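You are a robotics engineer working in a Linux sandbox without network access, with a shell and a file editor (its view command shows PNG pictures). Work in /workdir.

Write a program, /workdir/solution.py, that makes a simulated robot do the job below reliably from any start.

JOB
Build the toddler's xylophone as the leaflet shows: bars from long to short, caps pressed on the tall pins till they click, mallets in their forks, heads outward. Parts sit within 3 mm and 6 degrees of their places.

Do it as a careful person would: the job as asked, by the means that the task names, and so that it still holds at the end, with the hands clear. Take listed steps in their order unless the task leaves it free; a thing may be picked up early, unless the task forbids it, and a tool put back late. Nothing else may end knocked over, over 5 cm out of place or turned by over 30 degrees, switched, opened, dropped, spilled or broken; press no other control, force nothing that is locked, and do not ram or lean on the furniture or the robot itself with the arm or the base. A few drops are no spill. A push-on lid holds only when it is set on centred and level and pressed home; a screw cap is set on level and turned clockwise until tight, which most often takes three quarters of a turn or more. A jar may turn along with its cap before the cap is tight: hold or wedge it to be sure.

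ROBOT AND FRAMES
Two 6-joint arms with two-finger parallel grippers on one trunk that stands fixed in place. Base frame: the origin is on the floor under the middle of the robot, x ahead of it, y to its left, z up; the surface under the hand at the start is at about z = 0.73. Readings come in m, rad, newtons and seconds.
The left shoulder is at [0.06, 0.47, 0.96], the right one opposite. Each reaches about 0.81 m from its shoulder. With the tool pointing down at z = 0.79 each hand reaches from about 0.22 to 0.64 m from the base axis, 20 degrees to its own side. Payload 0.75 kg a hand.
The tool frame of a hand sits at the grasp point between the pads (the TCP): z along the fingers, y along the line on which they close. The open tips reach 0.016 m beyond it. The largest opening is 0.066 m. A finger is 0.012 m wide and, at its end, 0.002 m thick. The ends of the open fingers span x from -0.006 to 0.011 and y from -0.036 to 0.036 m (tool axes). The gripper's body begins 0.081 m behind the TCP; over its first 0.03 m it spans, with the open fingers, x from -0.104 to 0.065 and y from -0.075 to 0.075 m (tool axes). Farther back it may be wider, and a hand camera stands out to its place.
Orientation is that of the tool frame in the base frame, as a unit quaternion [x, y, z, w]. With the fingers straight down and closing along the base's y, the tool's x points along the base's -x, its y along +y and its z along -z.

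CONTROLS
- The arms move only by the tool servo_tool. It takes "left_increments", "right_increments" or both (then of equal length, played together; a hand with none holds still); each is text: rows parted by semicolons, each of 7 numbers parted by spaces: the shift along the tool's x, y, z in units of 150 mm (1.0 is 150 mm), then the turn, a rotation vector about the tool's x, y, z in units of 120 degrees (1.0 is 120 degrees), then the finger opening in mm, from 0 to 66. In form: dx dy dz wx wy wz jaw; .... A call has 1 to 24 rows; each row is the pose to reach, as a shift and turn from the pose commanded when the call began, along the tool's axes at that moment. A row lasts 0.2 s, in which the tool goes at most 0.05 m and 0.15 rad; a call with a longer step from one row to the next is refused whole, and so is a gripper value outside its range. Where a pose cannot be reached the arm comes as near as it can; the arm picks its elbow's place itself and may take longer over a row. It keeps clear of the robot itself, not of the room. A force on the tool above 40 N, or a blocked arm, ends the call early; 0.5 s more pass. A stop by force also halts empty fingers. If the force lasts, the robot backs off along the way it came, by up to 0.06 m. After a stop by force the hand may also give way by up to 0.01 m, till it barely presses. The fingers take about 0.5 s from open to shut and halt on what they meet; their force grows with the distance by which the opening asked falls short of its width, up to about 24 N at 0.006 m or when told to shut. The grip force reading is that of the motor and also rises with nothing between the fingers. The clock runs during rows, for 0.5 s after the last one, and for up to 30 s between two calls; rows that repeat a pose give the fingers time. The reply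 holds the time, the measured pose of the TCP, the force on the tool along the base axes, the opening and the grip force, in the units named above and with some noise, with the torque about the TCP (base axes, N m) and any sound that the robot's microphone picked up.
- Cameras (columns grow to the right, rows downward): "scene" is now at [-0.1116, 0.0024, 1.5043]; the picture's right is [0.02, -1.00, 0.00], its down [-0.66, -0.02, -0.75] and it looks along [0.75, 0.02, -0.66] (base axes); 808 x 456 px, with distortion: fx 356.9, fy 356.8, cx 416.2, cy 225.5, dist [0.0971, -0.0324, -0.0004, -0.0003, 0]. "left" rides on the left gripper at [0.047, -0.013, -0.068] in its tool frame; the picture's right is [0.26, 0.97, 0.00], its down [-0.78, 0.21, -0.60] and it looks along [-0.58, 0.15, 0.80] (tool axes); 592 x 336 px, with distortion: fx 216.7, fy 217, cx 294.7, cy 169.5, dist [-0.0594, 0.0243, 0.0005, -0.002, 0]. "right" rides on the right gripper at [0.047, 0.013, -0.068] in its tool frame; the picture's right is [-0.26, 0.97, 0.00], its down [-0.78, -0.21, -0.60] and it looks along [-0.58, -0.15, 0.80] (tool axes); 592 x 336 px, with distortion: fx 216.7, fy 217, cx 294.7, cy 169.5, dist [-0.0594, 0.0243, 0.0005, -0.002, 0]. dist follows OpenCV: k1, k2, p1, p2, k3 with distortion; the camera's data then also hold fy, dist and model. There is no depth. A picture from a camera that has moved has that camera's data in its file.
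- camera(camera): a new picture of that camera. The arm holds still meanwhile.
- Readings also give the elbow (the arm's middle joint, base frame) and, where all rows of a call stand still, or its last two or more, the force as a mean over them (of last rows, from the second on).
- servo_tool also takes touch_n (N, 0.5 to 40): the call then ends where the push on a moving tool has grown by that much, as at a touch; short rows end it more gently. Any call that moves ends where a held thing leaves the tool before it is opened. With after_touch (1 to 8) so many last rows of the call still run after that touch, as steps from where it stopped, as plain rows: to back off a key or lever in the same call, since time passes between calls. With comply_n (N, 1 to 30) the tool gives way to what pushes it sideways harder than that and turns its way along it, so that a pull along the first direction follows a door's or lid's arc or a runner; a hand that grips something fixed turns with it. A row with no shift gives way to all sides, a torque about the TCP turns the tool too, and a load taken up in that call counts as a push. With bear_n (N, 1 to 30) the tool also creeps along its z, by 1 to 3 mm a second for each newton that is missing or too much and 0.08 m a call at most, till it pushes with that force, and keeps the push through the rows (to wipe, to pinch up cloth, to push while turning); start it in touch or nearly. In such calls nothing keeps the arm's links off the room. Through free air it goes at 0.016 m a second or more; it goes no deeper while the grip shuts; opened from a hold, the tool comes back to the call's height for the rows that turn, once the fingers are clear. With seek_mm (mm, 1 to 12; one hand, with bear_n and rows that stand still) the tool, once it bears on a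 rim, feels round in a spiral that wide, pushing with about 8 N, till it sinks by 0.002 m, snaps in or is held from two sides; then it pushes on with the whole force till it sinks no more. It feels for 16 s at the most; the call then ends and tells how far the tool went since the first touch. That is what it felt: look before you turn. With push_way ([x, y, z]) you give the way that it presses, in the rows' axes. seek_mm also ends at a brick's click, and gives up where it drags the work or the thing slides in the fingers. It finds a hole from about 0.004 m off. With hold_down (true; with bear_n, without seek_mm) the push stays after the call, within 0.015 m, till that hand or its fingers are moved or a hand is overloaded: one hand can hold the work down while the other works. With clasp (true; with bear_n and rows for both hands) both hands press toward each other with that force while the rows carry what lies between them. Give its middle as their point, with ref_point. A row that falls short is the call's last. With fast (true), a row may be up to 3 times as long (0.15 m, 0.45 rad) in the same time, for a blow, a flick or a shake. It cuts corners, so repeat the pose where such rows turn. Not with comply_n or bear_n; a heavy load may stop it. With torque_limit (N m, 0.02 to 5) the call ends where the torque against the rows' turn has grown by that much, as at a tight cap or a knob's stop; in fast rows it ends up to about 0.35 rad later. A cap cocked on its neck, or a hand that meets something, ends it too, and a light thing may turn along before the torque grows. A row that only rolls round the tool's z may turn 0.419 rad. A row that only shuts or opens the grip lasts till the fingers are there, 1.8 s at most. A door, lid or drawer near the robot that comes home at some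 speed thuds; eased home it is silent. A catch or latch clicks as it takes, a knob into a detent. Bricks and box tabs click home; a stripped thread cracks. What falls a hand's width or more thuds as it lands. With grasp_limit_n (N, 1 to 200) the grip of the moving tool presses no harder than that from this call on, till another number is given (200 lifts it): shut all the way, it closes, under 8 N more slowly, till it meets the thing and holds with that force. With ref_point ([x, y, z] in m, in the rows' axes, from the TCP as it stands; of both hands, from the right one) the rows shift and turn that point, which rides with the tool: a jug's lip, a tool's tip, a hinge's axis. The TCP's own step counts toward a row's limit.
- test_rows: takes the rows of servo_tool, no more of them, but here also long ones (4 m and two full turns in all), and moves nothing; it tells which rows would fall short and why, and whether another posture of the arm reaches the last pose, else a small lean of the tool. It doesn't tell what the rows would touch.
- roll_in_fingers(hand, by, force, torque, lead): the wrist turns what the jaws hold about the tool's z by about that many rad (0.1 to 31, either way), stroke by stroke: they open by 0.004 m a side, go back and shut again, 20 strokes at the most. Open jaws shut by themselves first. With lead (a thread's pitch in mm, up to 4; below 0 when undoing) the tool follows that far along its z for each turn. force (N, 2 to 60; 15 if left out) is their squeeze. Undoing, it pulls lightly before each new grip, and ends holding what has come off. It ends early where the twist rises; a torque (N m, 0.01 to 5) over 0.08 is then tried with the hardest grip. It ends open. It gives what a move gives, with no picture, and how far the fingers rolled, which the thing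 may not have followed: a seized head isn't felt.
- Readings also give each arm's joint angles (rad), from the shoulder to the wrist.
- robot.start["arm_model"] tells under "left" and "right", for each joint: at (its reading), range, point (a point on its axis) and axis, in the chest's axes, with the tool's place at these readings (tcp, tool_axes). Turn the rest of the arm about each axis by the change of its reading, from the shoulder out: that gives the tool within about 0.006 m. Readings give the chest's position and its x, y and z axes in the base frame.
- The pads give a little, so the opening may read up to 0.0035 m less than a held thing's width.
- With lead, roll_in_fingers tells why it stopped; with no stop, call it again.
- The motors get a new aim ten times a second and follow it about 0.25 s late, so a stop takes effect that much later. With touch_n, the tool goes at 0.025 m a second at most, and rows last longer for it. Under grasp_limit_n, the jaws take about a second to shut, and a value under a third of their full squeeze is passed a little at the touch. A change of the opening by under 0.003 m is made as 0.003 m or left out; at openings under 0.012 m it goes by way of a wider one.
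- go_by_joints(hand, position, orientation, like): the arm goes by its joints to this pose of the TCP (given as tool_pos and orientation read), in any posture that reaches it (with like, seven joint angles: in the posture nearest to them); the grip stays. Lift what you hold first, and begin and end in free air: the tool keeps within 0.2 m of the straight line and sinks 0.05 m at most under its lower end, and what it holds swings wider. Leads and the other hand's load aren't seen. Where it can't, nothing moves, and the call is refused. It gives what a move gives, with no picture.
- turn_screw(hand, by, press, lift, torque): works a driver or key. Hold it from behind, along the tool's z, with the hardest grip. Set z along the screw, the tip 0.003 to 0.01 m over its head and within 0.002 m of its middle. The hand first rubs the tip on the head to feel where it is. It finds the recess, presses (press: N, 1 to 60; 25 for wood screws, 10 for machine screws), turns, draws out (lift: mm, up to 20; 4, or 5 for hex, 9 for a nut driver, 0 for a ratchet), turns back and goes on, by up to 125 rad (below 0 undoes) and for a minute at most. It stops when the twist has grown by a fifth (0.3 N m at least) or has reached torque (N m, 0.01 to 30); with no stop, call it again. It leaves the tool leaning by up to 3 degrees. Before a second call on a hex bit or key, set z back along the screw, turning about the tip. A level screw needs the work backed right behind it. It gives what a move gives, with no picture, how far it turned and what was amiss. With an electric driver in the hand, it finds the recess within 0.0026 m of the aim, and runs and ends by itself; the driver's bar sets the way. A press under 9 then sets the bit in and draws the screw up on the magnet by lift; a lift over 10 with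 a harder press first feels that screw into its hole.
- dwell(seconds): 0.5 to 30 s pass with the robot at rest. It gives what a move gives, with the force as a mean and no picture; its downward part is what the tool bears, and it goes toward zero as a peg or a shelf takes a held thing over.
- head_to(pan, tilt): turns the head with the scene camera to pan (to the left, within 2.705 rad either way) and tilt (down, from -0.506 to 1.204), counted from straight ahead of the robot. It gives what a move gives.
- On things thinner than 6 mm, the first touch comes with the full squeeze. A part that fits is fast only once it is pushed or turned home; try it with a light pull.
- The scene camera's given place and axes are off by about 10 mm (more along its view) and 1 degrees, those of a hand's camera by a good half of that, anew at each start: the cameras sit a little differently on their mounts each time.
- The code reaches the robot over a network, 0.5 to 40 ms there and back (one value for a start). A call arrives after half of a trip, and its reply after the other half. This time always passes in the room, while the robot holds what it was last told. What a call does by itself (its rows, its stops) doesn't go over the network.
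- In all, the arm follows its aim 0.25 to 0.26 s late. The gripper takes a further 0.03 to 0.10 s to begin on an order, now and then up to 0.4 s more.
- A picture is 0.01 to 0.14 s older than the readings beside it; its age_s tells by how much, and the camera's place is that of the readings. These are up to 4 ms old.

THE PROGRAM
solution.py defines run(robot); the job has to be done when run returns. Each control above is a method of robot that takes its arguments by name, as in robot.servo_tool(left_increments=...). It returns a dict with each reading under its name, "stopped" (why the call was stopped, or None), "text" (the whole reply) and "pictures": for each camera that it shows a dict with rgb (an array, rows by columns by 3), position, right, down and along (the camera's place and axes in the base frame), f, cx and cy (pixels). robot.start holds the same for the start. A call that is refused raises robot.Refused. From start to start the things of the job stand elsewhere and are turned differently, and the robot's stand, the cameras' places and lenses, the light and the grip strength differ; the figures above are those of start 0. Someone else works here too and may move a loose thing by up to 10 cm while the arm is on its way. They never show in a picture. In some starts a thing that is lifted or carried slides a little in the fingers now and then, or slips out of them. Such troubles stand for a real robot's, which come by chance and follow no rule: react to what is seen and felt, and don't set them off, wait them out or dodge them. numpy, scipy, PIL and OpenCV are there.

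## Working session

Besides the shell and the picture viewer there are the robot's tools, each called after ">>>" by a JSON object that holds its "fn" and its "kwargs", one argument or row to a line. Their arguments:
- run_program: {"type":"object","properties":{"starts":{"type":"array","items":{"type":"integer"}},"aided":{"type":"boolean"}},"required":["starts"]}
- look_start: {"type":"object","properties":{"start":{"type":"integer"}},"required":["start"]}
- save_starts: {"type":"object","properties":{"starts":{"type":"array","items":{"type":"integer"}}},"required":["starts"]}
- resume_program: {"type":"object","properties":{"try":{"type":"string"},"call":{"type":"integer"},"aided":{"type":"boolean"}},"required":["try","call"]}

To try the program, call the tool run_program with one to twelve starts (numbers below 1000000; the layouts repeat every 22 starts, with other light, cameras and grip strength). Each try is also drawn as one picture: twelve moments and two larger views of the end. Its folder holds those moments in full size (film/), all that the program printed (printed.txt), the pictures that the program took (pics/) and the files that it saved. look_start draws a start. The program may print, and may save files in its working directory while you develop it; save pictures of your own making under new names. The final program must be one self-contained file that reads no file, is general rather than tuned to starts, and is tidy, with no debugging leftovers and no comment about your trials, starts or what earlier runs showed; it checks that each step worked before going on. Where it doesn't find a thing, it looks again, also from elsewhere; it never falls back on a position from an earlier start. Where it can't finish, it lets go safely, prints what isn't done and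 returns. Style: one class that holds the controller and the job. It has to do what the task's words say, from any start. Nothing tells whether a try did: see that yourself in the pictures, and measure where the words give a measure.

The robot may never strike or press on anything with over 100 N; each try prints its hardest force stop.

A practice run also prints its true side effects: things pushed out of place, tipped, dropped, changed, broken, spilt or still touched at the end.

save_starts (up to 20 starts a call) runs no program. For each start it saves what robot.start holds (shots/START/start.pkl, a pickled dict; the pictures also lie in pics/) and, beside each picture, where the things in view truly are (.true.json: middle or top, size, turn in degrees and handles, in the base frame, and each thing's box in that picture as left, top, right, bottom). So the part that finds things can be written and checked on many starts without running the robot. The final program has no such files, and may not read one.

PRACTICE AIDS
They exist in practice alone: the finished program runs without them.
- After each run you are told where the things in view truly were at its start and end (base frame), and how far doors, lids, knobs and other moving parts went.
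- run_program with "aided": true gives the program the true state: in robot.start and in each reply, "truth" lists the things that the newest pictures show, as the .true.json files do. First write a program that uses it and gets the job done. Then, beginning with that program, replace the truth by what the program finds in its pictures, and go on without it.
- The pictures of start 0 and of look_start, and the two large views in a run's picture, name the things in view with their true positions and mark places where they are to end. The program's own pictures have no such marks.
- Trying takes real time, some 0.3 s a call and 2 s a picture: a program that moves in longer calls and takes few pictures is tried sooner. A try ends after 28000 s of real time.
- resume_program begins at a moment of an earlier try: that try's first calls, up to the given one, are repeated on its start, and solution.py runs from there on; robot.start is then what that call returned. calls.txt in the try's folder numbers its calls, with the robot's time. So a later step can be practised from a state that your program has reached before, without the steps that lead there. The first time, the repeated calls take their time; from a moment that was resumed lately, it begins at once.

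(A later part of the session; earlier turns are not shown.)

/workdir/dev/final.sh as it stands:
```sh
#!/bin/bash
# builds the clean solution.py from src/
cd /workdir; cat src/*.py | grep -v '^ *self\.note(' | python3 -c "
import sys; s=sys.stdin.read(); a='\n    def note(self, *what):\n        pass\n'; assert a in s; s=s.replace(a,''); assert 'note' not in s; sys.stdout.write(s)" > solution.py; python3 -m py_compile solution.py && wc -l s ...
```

```bash
cd /workdir; dev/final.sh; sed -n 1,560p solution.py
```

```text
2166 solution.py
"""Builds the toy xylophone: bars on the pins, caps on the tall pins, mallets in the forks.

The arms' readings are calibrated against the xylophone's frame, and every part is measured
with a hand camera before it is gripped and again in the grip. Lengths are in metres; the
world's axes are those of the robot's base, with z counted from the top of the mat.
"""
from contextlib import suppress
from functools import partial
from itertools import product
from types import SimpleNamespace

import cv2
import numpy as np
from scipy import ndimage
from scipy.spatial.transform import Rotation

MM = 0.001
DEG = np.pi / 180
EX, EY, EZ = np.eye(3)


# ---------------------------------------------------------------- poses

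def turn(vector):
    return Rotation.from_rotvec(vector).as_matrix()


def about(axis, angle):
    return turn(np.multiply.outer(angle, axis))


def pose(rotation, position):
    shape = np.broadcast_shapes(np.shape(rotation)[:-2], np.shape(position)[:-1])
    T = np.zeros(shape + (4, 4))
    T[..., :3, :3], T[..., :3, 3], T[..., 3, 3] = rotation, position, 1
    return T


def shift(x=0.0, y=0.0, z=0.0):
    return pose(np.eye(3), [x, y, z])


def flat(x, y, z, yaw):
    return pose(about(EZ, yaw), [x, y, z])


def heading(T):
    return np.arctan2(T[1, 0], T[0, 0])


def inv(T):
    return np.linalg.inv(T)


def apply(T, points):
    return np.asarray(points) @ np.swapaxes(T[..., :3, :3], -1, -2) + (
        T[:3, 3] if T.ndim == 2 else T[..., None, :3, 3])


def from_twist(x):
    return pose(turn(x[..., 3:]), x[..., :3])


def to_twist(T):
    return np.concatenate([T[..., :3, 3], Rotation.from_matrix(T[..., :3, :3]).as_rotvec()], -1)


def stride(poses):
    """The steps from pose to pose, as shares of what a plain row of the servo may be."""
    steps = to_twist(inv(poses[:-1]) @ poses[1:])
    return np.maximum(length(steps[:, :3]) / 0.05, length(steps[:, 3:]) / 0.15)


def length(v):
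    return np.linalg.norm(v, axis=-1)


def unit(v):
    return v / np.maximum(length(v), 1e-12)[..., None]


def grid(*axes):
    """All combinations of the values, one to a row."""
    return np.stack(np.meshgrid(*axes, indexing="ij"), -1).reshape(-1, len(axes))


def lack(value, ample):
    """A cost that rises from 0 to 1 as the value falls from ample to nothing, and is endless below that."""
    return np.where(value > 0, (1 - np.minimum(value / ample, 1)) ** 2, np.inf)


def cheapest_few(costs, count):
    """The numbers of the least costs that aren't endless."""
    return np.argsort(costs)[:min(count, np.isfinite(costs).sum())]


def spread(millimetres, degrees):
    """Covariance of a pose from its standard deviations."""
    return np.diag(np.r_[np.ones(3) * millimetres * MM, np.ones(3) * degrees * DEG] ** 2)


def spread_in(R, millimetres, degrees):
    """The same in a thing's own axes R, from standard deviations along the outer axes."""
    both = np.kron(np.eye(2), R[:3, :3])
    return both.T @ spread(np.array(millimetres), np.array(degrees)) @ both


def leaning(azimuth, tilt):
    """The tool's axes when it leans by tilt toward azimuth, with its camera on top."""
    return about(EZ, azimuth) @ about(EY, -np.asarray(tilt)) @ np.diag([1.0, -1.0, -1.0])


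# ---------------------------------------------------------------- the arms

HANDS = ("left", "right")
SIDE = {"left": 1, "right": -1}
SHOULDER = {"left": np.array([0.06, 0.47, 0.96]), "right": np.array([0.06, -0.47, 0.96])}
UPPER_ARM, FOREARM, HAND_LENGTH = 0.3059, 0.3, 0.2
JOINT_LOW = np.array([-1.7, -1.0, 0.22, -2.2, 0.25, -3.0])
JOINT_HIGH = np.array([1.7, 1.40, 2.7, 2.2, 2.1, 3.0])
JOINT_SPARE = np.array([0.1, 0.014, 0.12, 0.3, 0.15, 0.04])      # beyond the working range, short of the stops
JOINT_STIFFNESS = np.array([280, 280, 250, 85, 70, 70])          # N m per rad
JOINT_ZERO = np.array([0, 0.1974, -0.1974, 0, 0, 0])
MOUNT = {"left": from_twist(np.r_[0.0474, -0.013, -0.0677, np.radians([-31.15, -23.96, 72.41])]),
         "right": from_twist(np.r_[0.0474, 0.013, -0.0677, np.radians([-25.7, -33.38, 100.81])])}


def joint_signs(hand):
    return np.where([1, 0, 0, 1, 0, 1], -SIDE[hand], 1)


def forward(hand, q):
    """The tool's pose in the base frame. The joints turn about z, y, y, z, y, z in turn."""
    upper = about(EZ, q[..., 0]) @ about(EY, q[..., 1])
    fore = upper @ about(EY, q[..., 2])
    tool = fore @ about(EZ, q[..., 3]) @ about(EY, q[..., 4]) @ about(EZ, q[..., 5])
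    reach = UPPER_ARM * upper[..., 2] + FOREARM * fore[..., 2] + HAND_LENGTH * tool[..., 2]
    return pose(tool, SHOULDER[hand] + reach)


def inverse(hand, T):
    """Joint angles for a tool pose, elbow up. Out of reach, the elbow's angle is negative."""
    wrist = T[..., :3, 3] - HAND_LENGTH * T[..., :3, 2] - SHOULDER[hand]
    waist = np.arctan2(wrist[..., 1], wrist[..., 0])
    cosine = ((wrist ** 2).sum(-1) - UPPER_ARM ** 2 - FOREARM ** 2) / (2 * UPPER_ARM * FOREARM)
    elbow = np.arccos(np.clip(cosine, -1, 1)) - np.maximum(cosine - 1, 0)
    shoulder = (np.arctan2(length(wrist[..., :2]), wrist[..., 2])
                - np.arctan2(FOREARM * np.sin(elbow), UPPER_ARM + FOREARM * np.cos(elbow)))
    R = about(EY, -shoulder - elbow) @ about(EZ, -waist) @ T[..., :3, :3]
    return np.stack([waist, shoulder, elbow, np.arctan2(R[..., 1, 2], R[..., 0, 2]),
                     np.arccos(np.clip(R[..., 2, 2], -1, 1)), np.arctan2(R[..., 2, 1], -R[..., 2, 0])], -1)


def leeway(q):
    """How far the joints are from the ends of their working range."""
    return np.minimum(q - JOINT_LOW, JOINT_HIGH - q).min(-1)


def sagging(q):
    """By how much each joint's trail is scaled: the shoulder's grows with the arm's outreach."""
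    scale = np.ones_like(q)
    scale[..., 1] = np.maximum(0.3, (np.sin(q[..., 1]) + np.sin(q[..., 1] + q[..., 2])) / 1.85)
    return scale


def raised(hand, q, height):
    """Joint angles for the tool that much higher, and drawn in a little."""
    T = forward(hand, q)
    inward = unit((SHOULDER[hand] - T[:3, 3]) * [1, 1, 0])
    above = inverse(hand, shift(*(height * (EZ + 0.25 * inward))) @ T)
    above[5] = q[5] + (above[5] - q[5] + np.pi) % (2 * np.pi) - np.pi
    return np.clip(above, JOINT_LOW, JOINT_HIGH)


def lookout(hand, spot):
    azimuth, tilt, x, y, z = spot
    return pose(leaning(SIDE[hand] * azimuth * DEG, tilt * DEG), [x, SIDE[hand] * y, z])


# ---------------------------------------------------------------- shapes of the things
# The frame's own axes: x away from the robot, y to the left, origin under the plate's middle.

MAT_HEIGHT, TABLE, MAT_BORDER = 0.739, -9 * MM, 7 * MM
PLATE_NEAR, PLATE_FAR, PLATE_HALF_WIDTH = -91.1 * MM, 93 * MM, 185 * MM
PLATE_BOTTOM, PLATE_TOP = 2.2 * MM, 14.2 * MM
PLATE_TAPER = 0.0435                                         # the slope of its far edge
BAR_NAMES = ("red", "orange", "yellow", "green", "teal", "blue", "purple", "pink")
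BAR_LENGTH = 0.16 * 2 ** (-np.array([0, 2, 4, 5, 7, 9, 11, 12]) / 24)
BAR_WIDTH, BAR_THICKNESS, HOLE_RADIUS = 24 * MM, 11 * MM, 3.5 * MM
HOLE_OFFSET = 0.276 * BAR_LENGTH
SLOT_X, SLOT_Y = 33.4 * MM, (3.5 - np.arange(8)) * 44 * MM
DOT_RADIUS = 8.7 * MM
RAILS = ((70.85 * MM, 0.0435), (-3.93 * MM, -0.0443))        # x at the middle, and slope
RAIL_TOP, RAIL_HALF_LENGTH, FELT_HALF_WIDTH = 32.9 * MM, 175.8 * MM, 6 * MM
BAR_SEAT, TALL_PIN, SHORT_PIN = RAIL_TOP + 6.5 * MM, RAIL_TOP + 22 * MM, RAIL_TOP + 16 * MM
CAP_RADIUS, CAP_HEIGHT, CAP_SEAT = 8 * MM, 14 * MM, RAIL_TOP + 20 * MM
FORK_X, FORK_Y, FORK_SEAT = -74.5 * MM, (35 * MM, 135 * MM), 15.5 * MM
HEAD_Y, HEAD_RADIUS, HANDLE_RADIUS, HANDLE_LENGTH = 165.3 * MM, 13 * MM, 6.05 * MM, 148 * MM

WOOD = np.array([185.0, 150.0, 100.0])
DOT_COLOURS = np.array([[170, 35, 20], [205, 115, 15], [195, 160, 30], [80, 125, 40],
                        [45, 125, 105], [45, 80, 120], [110, 60, 120], [195, 125, 115]], float)
BAR_HUES = np.array([9, 27.5, 44.4, 88, 167, 208.5, 292, 359])
BAR_SATURATIONS = np.array([0.86, 0.82, 0.71, 0.59, 0.54, 0.42, 0.34, 0.31])
BAR_CHROMAS = np.array([145, 160, 150, 72, 68, 60, 42, 62])


def box(T, half):
    return SimpleNamespace(T=T, half=np.asarray(half, float))


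def moved(T, boxes):
    return [box(T @ b.T, b.half) for b in boxes]


TRUNK_PLATE = box(shift(z=0.065), [0.19, 1, 0.045])


def leaflet_box(mat):
    """The leaflet stands behind the mat's middle and leans back."""
    foot = mat.T @ pose(about(EY, 15 * DEG), [mat.half[0] + 5 * MM, 0, 0])
    return box(foot @ shift(0.03, 0, 0.13), [0.03, 0.19, 0.14])


def fork_boxes(x, y, floor):
    return [box(shift(x, y, floor + 11 * MM), np.array([12.5, 5, 11]) * MM)]


def plate_boxes():
    return [box(shift(-3 * MM, 0, PLATE_TOP / 2), [88 * MM, PLATE_HALF_WIDTH, PLATE_TOP / 2]),
            box(flat(PLATE_FAR - 10 * MM, 0, PLATE_TOP / 2, -PLATE_TAPER), [10 * MM, PLATE_HALF_WIDTH, PLATE_TOP / 2])]


def rail_boxes():
    return [box(flat(x, 0, RAIL_TOP / 2, -slope), [7 * MM, RAIL_HALF_LENGTH, RAIL_TOP / 2]) for x, slope in RAILS]


def frame_boxes():
    """What stands on the plate: rails, pins and forks."""
    boxes = rail_boxes()
    for y, offset in zip(SLOT_Y, HOLE_OFFSET):
        for x, top in ((SLOT_X + offset, TALL_PIN), (SLOT_X - offset, SHORT_PIN)):
            boxes.append(box(shift(x, y, (top + RAIL_TOP) / 2), [2.5 * MM, 2.5 * MM, (top - RAIL_TOP) / 2]))
    for y in FORK_Y:
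        boxes += fork_boxes(FORK_X, y, PLATE_TOP) + fork_boxes(FORK_X, -y, PLATE_TOP)
    return boxes


def bar_boxes(index):
    return [box(np.eye(4), [BAR_LENGTH[index] / 2, BAR_WIDTH / 2, BAR_THICKNESS / 2])]


def cap_boxes():
    return [box(np.eye(4), [0.9 * CAP_RADIUS, 0.9 * CAP_RADIUS, CAP_HEIGHT / 2])]


def mallet_boxes():
    """The mallet's origin is the middle of its head; the handle points along -x."""
    return [box(np.eye(4), [0.9 * HEAD_RADIUS] * 3),
            box(shift(-HANDLE_LENGTH / 2), [HANDLE_LENGTH / 2, HANDLE_RADIUS, HANDLE_RADIUS])]


def corners_of(boxes):
    return np.array([apply(b.T, grid(*[(-1, 1)] * 3) * b.half) for b in boxes])


def finger_pieces(jaw):
    """The fingers as convex pieces of eight corners each, in the tool's axes, tips first."""
    # Each cut: z, the x of its lower side, and x and y of its upper inner and outer corner.
    cuts = np.array([[16, -1, 9.1, -0.2, 9.1, 2], [-16, -12.4, 19, 2.5, 15.8, 15.7],
                     [-45, -22.6, 27, 5.5, 21.5, 30], [-72, -27, 27, 10, 24, 36]]) * MM
    rings = np.stack([cuts[:, [1, 3, 0]], cuts[:, [1, 5, 0]], cuts[:, [2, 3, 0]], cuts[:, [4, 5, 0]]], 1) + jaw / 2 * EY
    return np.array([rings[k:k + 2].reshape(8, 3) * [1, side, 1] for k in range(3) for side in (1, -1)])


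def body_pieces(hand):
    """The rest of the hand, a little larger than life: rail, motor, wrist, camera and camera block."""
    spans = np.array([[[-30, 30], [-79, 79], [-105, -69]], [[-30, 30], [-28, 28], [-150, -100]],
                      [[-45, 45], [-45, 45], [-240, -140]], [[25, 65], [0, 26 * SIDE[hand]], [-88, -62]],
                      [[-85, -25], [-15, 15], [-145, -115]]]) * MM
    block = box(pose(about(EY, 25 * DEG), np.array([-88, 0, -117]) * MM), np.array([24, 24, 17]) * MM)
    return np.concatenate([[grid(*span) for span in spans], corners_of([block])])


def clearances(pieces, poses, boxes, enough=0.04):
    """For each pose, the least gap between the convex pieces and the boxes (by separating axes)."""
    back = inv(np.array([b.T for b in boxes]))
    halves = np.array([b.half for b in boxes])
    ends = np.array([(a, a + bit) for bit in (1, 2, 4) for a in range(8) if not a & bit]).T
    middles = pieces.mean(1)
    reach = length(pieces - middles[:, None]).max(1) + enough
    gaps = np.full(len(poses), enough)
    for first in range(0, len(poses), 100):
        in_boxes = back @ poses[first:first + 100, None]
        outside = np.maximum(abs(apply(in_boxes, middles)) - halves[:, None], 0)
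        at, which, piece = np.nonzero(outside ** 2 @ np.ones(3) < reach ** 2)
        corners = np.swapaxes(apply(in_boxes[at, which], pieces[piece]), 0, 1).copy()
        rough = (np.maximum(corners.min(0), -corners.max(0)) - halves[which]).max(1)
        at, which, near, rough = (values[rough < enough] for values in (at, which, np.swapaxes(corners, 0, 1), rough))
        edges = near[:, ends[1]] - near[:, ends[0]]
        faces = np.cross(edges[:, [0, 3, 4, 7, 0, 3]], edges[:, [4, 7, 8, 11, 8, 11]])
        axes = unit(np.concatenate([faces] + [np.cross(edges, axis) for axis in (EX, EY, EZ)], 1) + 1e-12)
        spans = near @ np.swapaxes(axes, 1, 2)
        fine = np.maximum(spans.min(1), -spans.max(1)) - (abs(axes) @ halves[which, :, None])[..., 0]
        np.minimum.at(gaps, first + at, np.maximum(fine.max(1), rough))
    return gaps


# ---------------------------------------------------------------- outlines for fitting
# An outline has a row for each point: its place, the edge's direction, the way out of the thing,
# and the mix of colours that grows outward (zeros where any change of colour will do).

def edge(a, b, outward, mix=(0, 0, 0), step=4 * MM):
    a, b = np.asarray(a, float), np.asarray(b, float)
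    count = max(2, int(length(b - a) / step))
    points = a + np.outer((np.arange(count) + 0.5) / count, b - a)
    return np.c_[points, np.tile(np.r_[unit(b - a), outward, mix], (count, 1))]


def ring(centre, radius, mix=(0, 0, 0), count=16):
    angle = np.arange(count) * 2 * np.pi / count
    out = np.c_[np.cos(angle), np.sin(angle), 0 * angle]
    return np.c_[centre + radius * out, np.cross(EZ, out), out, np.tile(mix, (count, 1))]


def carried(outline, T):
    rows = (outline.reshape(-1, 4, 3) @ T[:3, :3].T).reshape(-1, 12)
    return np.c_[rows[:, :3] + T[:3, 3], rows[:, 3:9], outline[:, 9:]]


def frame_outline(seated, eye):
    """The frame's edges and dots, with the parts that are on it."""
    rows = [carried(part.outline(apply(inv(part.seat), eye)), part.seat)[::2] for part in seated]
    widening = PLATE_TAPER * PLATE_HALF_WIDTH
    corners = np.array([[PLATE_FAR - widening, -PLATE_HALF_WIDTH, 0], [PLATE_FAR + widening, PLATE_HALF_WIDTH, 0],
                        [PLATE_NEAR, PLATE_HALF_WIDTH, 0], [PLATE_NEAR, -PLATE_HALF_WIDTH, 0]])
    for a, b in zip(corners, np.roll(corners, -1, 0)):
        rounded, out = 12 * MM * unit(b - a), np.cross(unit(b - a), EZ)
        level = EZ * (PLATE_TOP if (eye - a) @ out < 0 else PLATE_BOTTOM)
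        rows.append(edge(a + rounded + level, b - rounded + level, out, (-0.8, -0.2, 0.3)))
    for x, slope in RAILS:
        middle, along = np.array([x, 0, RAIL_TOP]), RAIL_HALF_LENGTH * np.array([slope, 1, 0])
        for side in (1, -1):
            across = side * FELT_HALF_WIDTH * EX
            rows.append(edge(middle + across - along, middle + across + along, side * EX, (0.6, 0.4, 0)))
            end = middle + side * along
            rows.append(edge(end - 4 * MM * EX, end + 4 * MM * EX, side * EY, (0.6, 0.4, 0), 2 * MM))
    for y, colour in zip(SLOT_Y, DOT_COLOURS):
        mix = WOOD - colour
        rows.append(ring([SLOT_X, y, PLATE_TOP], DOT_RADIUS, unit(mix - 0.7 * WOOD * (mix @ WOOD) / (WOOD @ WOOD))))
    return np.vstack(rows)


def finger_outline(jaw, eye):
    rows, lighter = [], (0.5, 0.3, 0.4)
    for side in (1, -1):
        def at(x, y, z):
            return np.array([x * MM, side * (jaw / 2 + y * MM), z * MM])
        rows.append(edge(at(9.5, 2.67, 14.1), at(14.26, 12.9, -9.6), EX, lighter, 1.3 * MM))
        if side * eye[1] < jaw / 2 - 2 * MM:
            rows.append(edge(at(-1.7, 0.11, 13.2), at(-16.44, 4.22, -27.7), -EX, lighter, 1.8 * MM))
            rows.append(edge(at(7.2, -0.17, 16), at(1.3, -0.17, 16), EZ, lighter, 0.9 * MM))
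    return np.vstack(rows)


def bar_outline(index, eye):
    half = np.array([BAR_LENGTH[index], BAR_WIDTH, BAR_THICKNESS]) / 2
    rows = []
    for along, first, second in ((0, 1, 2), (1, 2, 0), (2, 0, 1)):
        for signs in grid((1, -1), (1, -1)):
            out = np.zeros(3)
            out[[first, second]] = signs
            facing = (eye - out * half) * out > 0
            if facing.sum() == 1:
                reach = np.eye(3)[along] * (half - 1.5 * MM)
                rows.append(edge(out * half - reach, out * half + reach, out, step=(3 if along == 0 else 1.5) * MM))
    for end in (1, -1):
        rows.append(ring([end * HOLE_OFFSET[index], 0, np.copysign(half[2], eye[2])], HOLE_RADIUS, count=14))
    return np.vstack(rows)


def turned_outline(eye, profile, count, step):
    """The silhouette of a convex thing that is round about z. The profile gives radii and heights, upward."""
    radii, heights = np.transpose(profile)
    faces = np.vstack([[0, -1], np.c_[np.diff(heights), -np.diff(radii)], [0, 1]])
    rows = []
    for k, (radius, z) in enumerate(profile):
        rim = ring([0, 0, z], radius, count=count)
        outs = [unit(rim[:, 6:9] * sideways + EZ * upward) for sideways, upward in faces[k:k + 2]]
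        rim[:, 6:9] = unit(outs[0] + outs[1])
        rows.append(rim[np.not_equal(*[((eye - rim[:, :3]) * out).sum(1) > 0 for out in outs])])
    if length(eye[:2]) > radii[0]:
        for angle in np.arctan2(eye[1], eye[0]) + np.array([1, -1]) * np.arccos(radii[0] / length(eye[:2])):
            out = np.array([np.cos(angle), np.sin(angle), 0])
            rows.append(edge(radii[0] * out + heights[0] * EZ, radii[0] * out + heights[1] * EZ, out, step=step))
    return np.vstack(rows)


def cap_outline(eye):
    """A cap's hole is at its -z end; the other end is bevelled."""
    half = CAP_HEIGHT / 2
    rows = turned_outline(eye, ((CAP_RADIUS, -half), (CAP_RADIUS, half - 3 * MM), (0.8 * CAP_RADIUS, half)), 48, 2 * MM)
    close_above = length(eye) < 0.104 and unit(eye)[2] > 0.9
    return np.vstack([rows, ring(half * EZ, 0.8 * CAP_RADIUS, count=48)]) if close_above else rows


def mallet_outline(eye):
    lying = about(EY, -90 * DEG)
    profile = (HANDLE_RADIUS, HEAD_RADIUS + 2 * MM), (HANDLE_RADIUS, HANDLE_LENGTH)
    handle = turned_outline(eye @ lying, profile, 20, 2.5 * MM)
    handle = handle[handle[:, 2] > HEAD_RADIUS + 2.5 * MM]
    red = 0.98 * HEAD_RADIUS
    sine = red / length(eye)
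    head = ring([0, 0, red * sine], red * np.sqrt(1 - sine ** 2), (-0.6, 0.8, 0), 48)
    facing = turn(unit(np.cross(EZ, eye)) * np.arccos(unit(eye)[2]))
    return np.vstack([carried(handle, pose(lying, np.zeros(3))), carried(head, pose(facing, np.zeros(3)))])


# ---------------------------------------------------------------- the parts and their places
# A grip is the tool's pose in a part's axes. Each comes with a cost: 0 for the best of them.

PAD = np.array([4, 0, 13.5]) * MM        # the spot between the fingertips that is brought to a part's middle
TIP = np.array([0, 0, 16]) * MM          # the spot with which the shut fingers press
SIGHT = about(EY, 28 * DEG)              # turns the hand camera's line of sight to that spot onto the tool's z
JAW_SPARE = 9 * MM
BAR_BALANCE = 49 * MM                    # a bar that is held farther from its middle isn't put on its pins
BAR_SLANT = 50 * DEG                     # a bar that was taken on its edge is set down so, and falls flat
UPSIDE_DOWN = pose(about(EY, np.pi), np.zeros(3))


def bar_grips(index):
    """Grips near the middle, at the very ends for a bar close beside another, and for one that stands on its edge."""
    ends = np.outer((1, -1), BAR_LENGTH[index] / 2 - np.array([6, 16]) * MM).ravel()
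    along, tilt, roll = np.vstack([
        grid(np.r_[np.arange(-35, 46, 10) * MM, ends[abs(ends) > BAR_BALANCE]], np.arange(-55, 56, 5) * DEG, [0]),
        grid(np.arange(-35, 46, 20) * MM, np.arange(-50, 51, 10) * DEG, (90 * DEG, -90 * DEG))]).T
    grips = pose(leaning(0 * tilt, tilt), np.c_[along, 0 * along, np.where(roll, 7 * MM, 1.5 * MM)]) @ shift(*-PAD)
    return pose(about(EX, roll), np.zeros(3)) @ grips, np.minimum(((along - 5 * MM) / 0.025) ** 2, 4)


def cap_grips():
    """Grips across the cap, and by its two ends for one that lies against something."""
    higher, tilt = grid((0, 3 * MM), np.arange(-180, 180, 5) * DEG).T
    across = pose(leaning(0 * tilt, tilt), np.outer(higher * np.sign(np.cos(tilt)), EZ))
    by_ends = pose(about(EZ, np.arange(0, 15, 5) * DEG) @ about(EX, 90 * DEG), np.zeros(3))
    return np.concatenate([across, by_ends, UPSIDE_DOWN @ by_ends]) @ shift(*-PAD), np.r_[1.0 * (higher > 0), [2.5] * 6]


def mallet_grips():
    """Grips on the handle and on the head, and a coarser set of shallow ones for a mallet that lies among things."""
    along, azimuth, tilt, depth = np.vstack([
        grid(np.arange(-65, -19, 5), (0, 180), np.arange(-55, 56, 5), [4]),
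        grid([0], np.arange(-90, 91, 6), np.arange(-180, 180, 6), [4]),
        grid(np.arange(-125, -19, 15), (0, 180), np.arange(-55, 56, 10), [0]),
        grid([0], np.arange(-90, 91, 12), np.arange(-180, 180, 12), [0])]).T * np.c_[[MM, DEG, DEG, MM]]
    grips = pose(leaning(azimuth, tilt), np.outer(along, EX)) @ pose(np.eye(3), np.outer(depth, EZ) - PAD)
    pieces = np.concatenate([finger_pieces(2 * HEAD_RADIUS), body_pieces("left"), body_pieces("right")])
    clear = (along < 0) | (clearances(pieces, grips, mallet_boxes()[1:]) > 3 * MM)
    costs = np.where(along < 0, (np.minimum(along + 0.065, 0) / 0.03) ** 2, 1.5) + 2.5 * (depth == 0)
    return grips[clear], costs[clear]


def new_part(kind, index=None):
    """A part's pose T is None while it is held or isn't known; its seat is its pose on the frame.

    Its symmetries are the turns that leave it as it is, its rests the ways to set it down on a level,
    its tumbles the ways that it can have fallen, and its marks the points that have to meet the frame.
    """
    part = SimpleNamespace(kind=kind, index=index, name=kind, T=None, seat=None, in_hand=None,
                           failures=0, shoves=0, snags=0)
    yaws = np.arange(0, 360, 15) * DEG
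    if kind == "bar":
        part.name, part.boxes, part.outline = BAR_NAMES[index] + " bar", bar_boxes(index), partial(bar_outline, index)
        part.grips, part.costs = bar_grips(index)
        part.symmetries = pose(about(EZ, [0, np.pi]), np.zeros(3))
        aslant = pose(about(EZ, yaws[::2]) @ about(EX, BAR_SLANT), EZ * np.hypot(BAR_WIDTH, BAR_THICKNESS) / 2)
        part.rests = np.concatenate([pose(about(EZ, yaws[:12]), EZ * BAR_THICKNESS / 2), aslant])
        part.tumbles = about(EX, np.arange(-75, 91, 15) * DEG)
        part.marks = np.array([[end * HOLE_OFFSET[index], 0, -BAR_THICKNESS / 2] for end in (1, -1)])
    elif kind == "cap":
        part.boxes, part.outline = cap_boxes(), cap_outline
        part.grips, part.costs = cap_grips()
        part.symmetries = pose(about(EZ, yaws), np.zeros(3))
        on_its_side = pose(about(EZ, yaws) @ about(EY, 90 * DEG), EZ * CAP_RADIUS)
        part.rests = np.concatenate([[shift(z=CAP_HEIGHT / 2)], on_its_side])
        part.tumbles = part.rests[[0, *range(1, 25, 2)], :3, :3]
        part.marks = np.array([[0, 0, -CAP_HEIGHT / 2]])
    else:
        part.boxes, part.outline = mallet_boxes(), mallet_outline
        part.grips, part.costs = mallet_grips()
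        part.symmetries = pose(about(EX, np.arange(0, 360, 6) * DEG), np.zeros(3))
        part.rests = pose(about(EZ, yaws) @ about(EY, (HANDLE_RADIUS - HEAD_RADIUS) / HANDLE_LENGTH), EZ * HEAD_RADIUS)
        part.tumbles = [np.eye(3)]
        part.marks = np.array([[y - HEAD_Y, 0, 0] for y in FORK_Y])
    return part


def width_in(part, grip):
    """How wide the fingers have to be to pass the part."""
    if part.kind == "mallet":
        return 2 * np.where(apply(grip, [PAD])[..., 0, 0] > -HEAD_RADIUS, HEAD_RADIUS, HANDLE_RADIUS)
    if part.kind == "cap":
        return np.where(abs(grip[..., 2, 1]) > 0.7, CAP_HEIGHT, 2 * CAP_RADIUS)
    skew = np.round(np.arcsin(abs(grip[..., 0, 1])) / (6 * DEG)) * 6 * DEG
    return np.where(abs(grip[..., 2, 1]) > 0.8, BAR_THICKNESS, BAR_WIDTH / np.cos(skew) + 26 * MM * np.tan(skew))


def askew(tools, skew):
    """The tool's poses with the fingertips levelled and turned about the vertical."""
    across = tools[..., :3, 1]
    middle = apply(tools, [PAD])[..., 0, :] - 11 * MM * tools[..., :3, 2] * [1, 1, 0]
    swing = about(EZ, skew) @ turn(np.cross(across, unit(across * [1, 1, 0])))
    return pose(swing, middle) @ pose(np.eye(3), -middle) @ tools


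def pushed(T, spot, way, radius):
    """The poses through which a thing of that radius slides from T when a finger takes a spot of it along the way."""
    poses, count = [T], max(10, int(length(way) / (4 * MM)))
    for touch in np.linspace(spot, spot + way, count, endpoint=False):
        arm = (touch - poses[-1][:3, 3]) * [1, 1, 0]
        swing = np.cross(arm, way / count)[2] / (radius ** 2 + arm @ arm)
        poses.append(flat(*(touch + way / count), swing) @ shift(*-touch) @ poses[-1])
    return poses[2:]


def new_places():
    """The places on the frame in the order of the leaflet. The caps go on from the middle outward."""
    def place(kind, index, name, seat):
        return SimpleNamespace(kind=kind, index=index, name=name, seat=seat,
                               part=None, meant=None, clicked=False, done=False)

    bars = [place("bar", k, f"the {name} bar", shift(SLOT_X, SLOT_Y[k], BAR_SEAT))
            for k, name in enumerate(BAR_NAMES)]
    caps = [place("cap", k, f"the {BAR_NAMES[k]} bar's cap", shift(SLOT_X + HOLE_OFFSET[k], SLOT_Y[k], CAP_SEAT))
            for k in (3, 4, 2, 5, 1, 6, 0, 7)]
    mallets = [place("mallet", None, f"the {hand} mallet",
                     flat(FORK_X, side * HEAD_Y, PLATE_TOP + FORK_SEAT, side * np.pi / 2))
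               for hand, side in SIDE.items()]
    return bars + caps + mallets


# ---------------------------------------------------------------- pictures

def make_view(picture, T, balance):
    """A picture with its lens and the camera's pose T; `free` marks what the hand doesn't hide."""
    image = picture["rgb"].astype(np.float32) * np.float32(balance)
    return SimpleNamespace(image=image, T=T, free=np.ones(image.shape[:2], np.uint8),
                           focal=np.array([picture["f"], picture["fy"]]),
                           centre=np.array([picture["cx"], picture["cy"]]), lens=picture["dist"])


def project(view, points):
    """Pixels of points given in the camera's axes."""
    depth = np.maximum(points[..., 2], 1e-4)
    x, y = points[..., 0] / depth, points[..., 1] / depth
    r = np.minimum(x * x + y * y, 4)
    k1, k2, p1, p2, k3 = view.lens
    gain = 1 + r * (k1 + r * (k2 + r * k3))
    bent = np.stack([x * gain + 2 * p1 * x * y + p2 * (r + 2 * x * x),
                     y * gain + p1 * (r + 2 * y * y) + 2 * p2 * x * y], -1)
```

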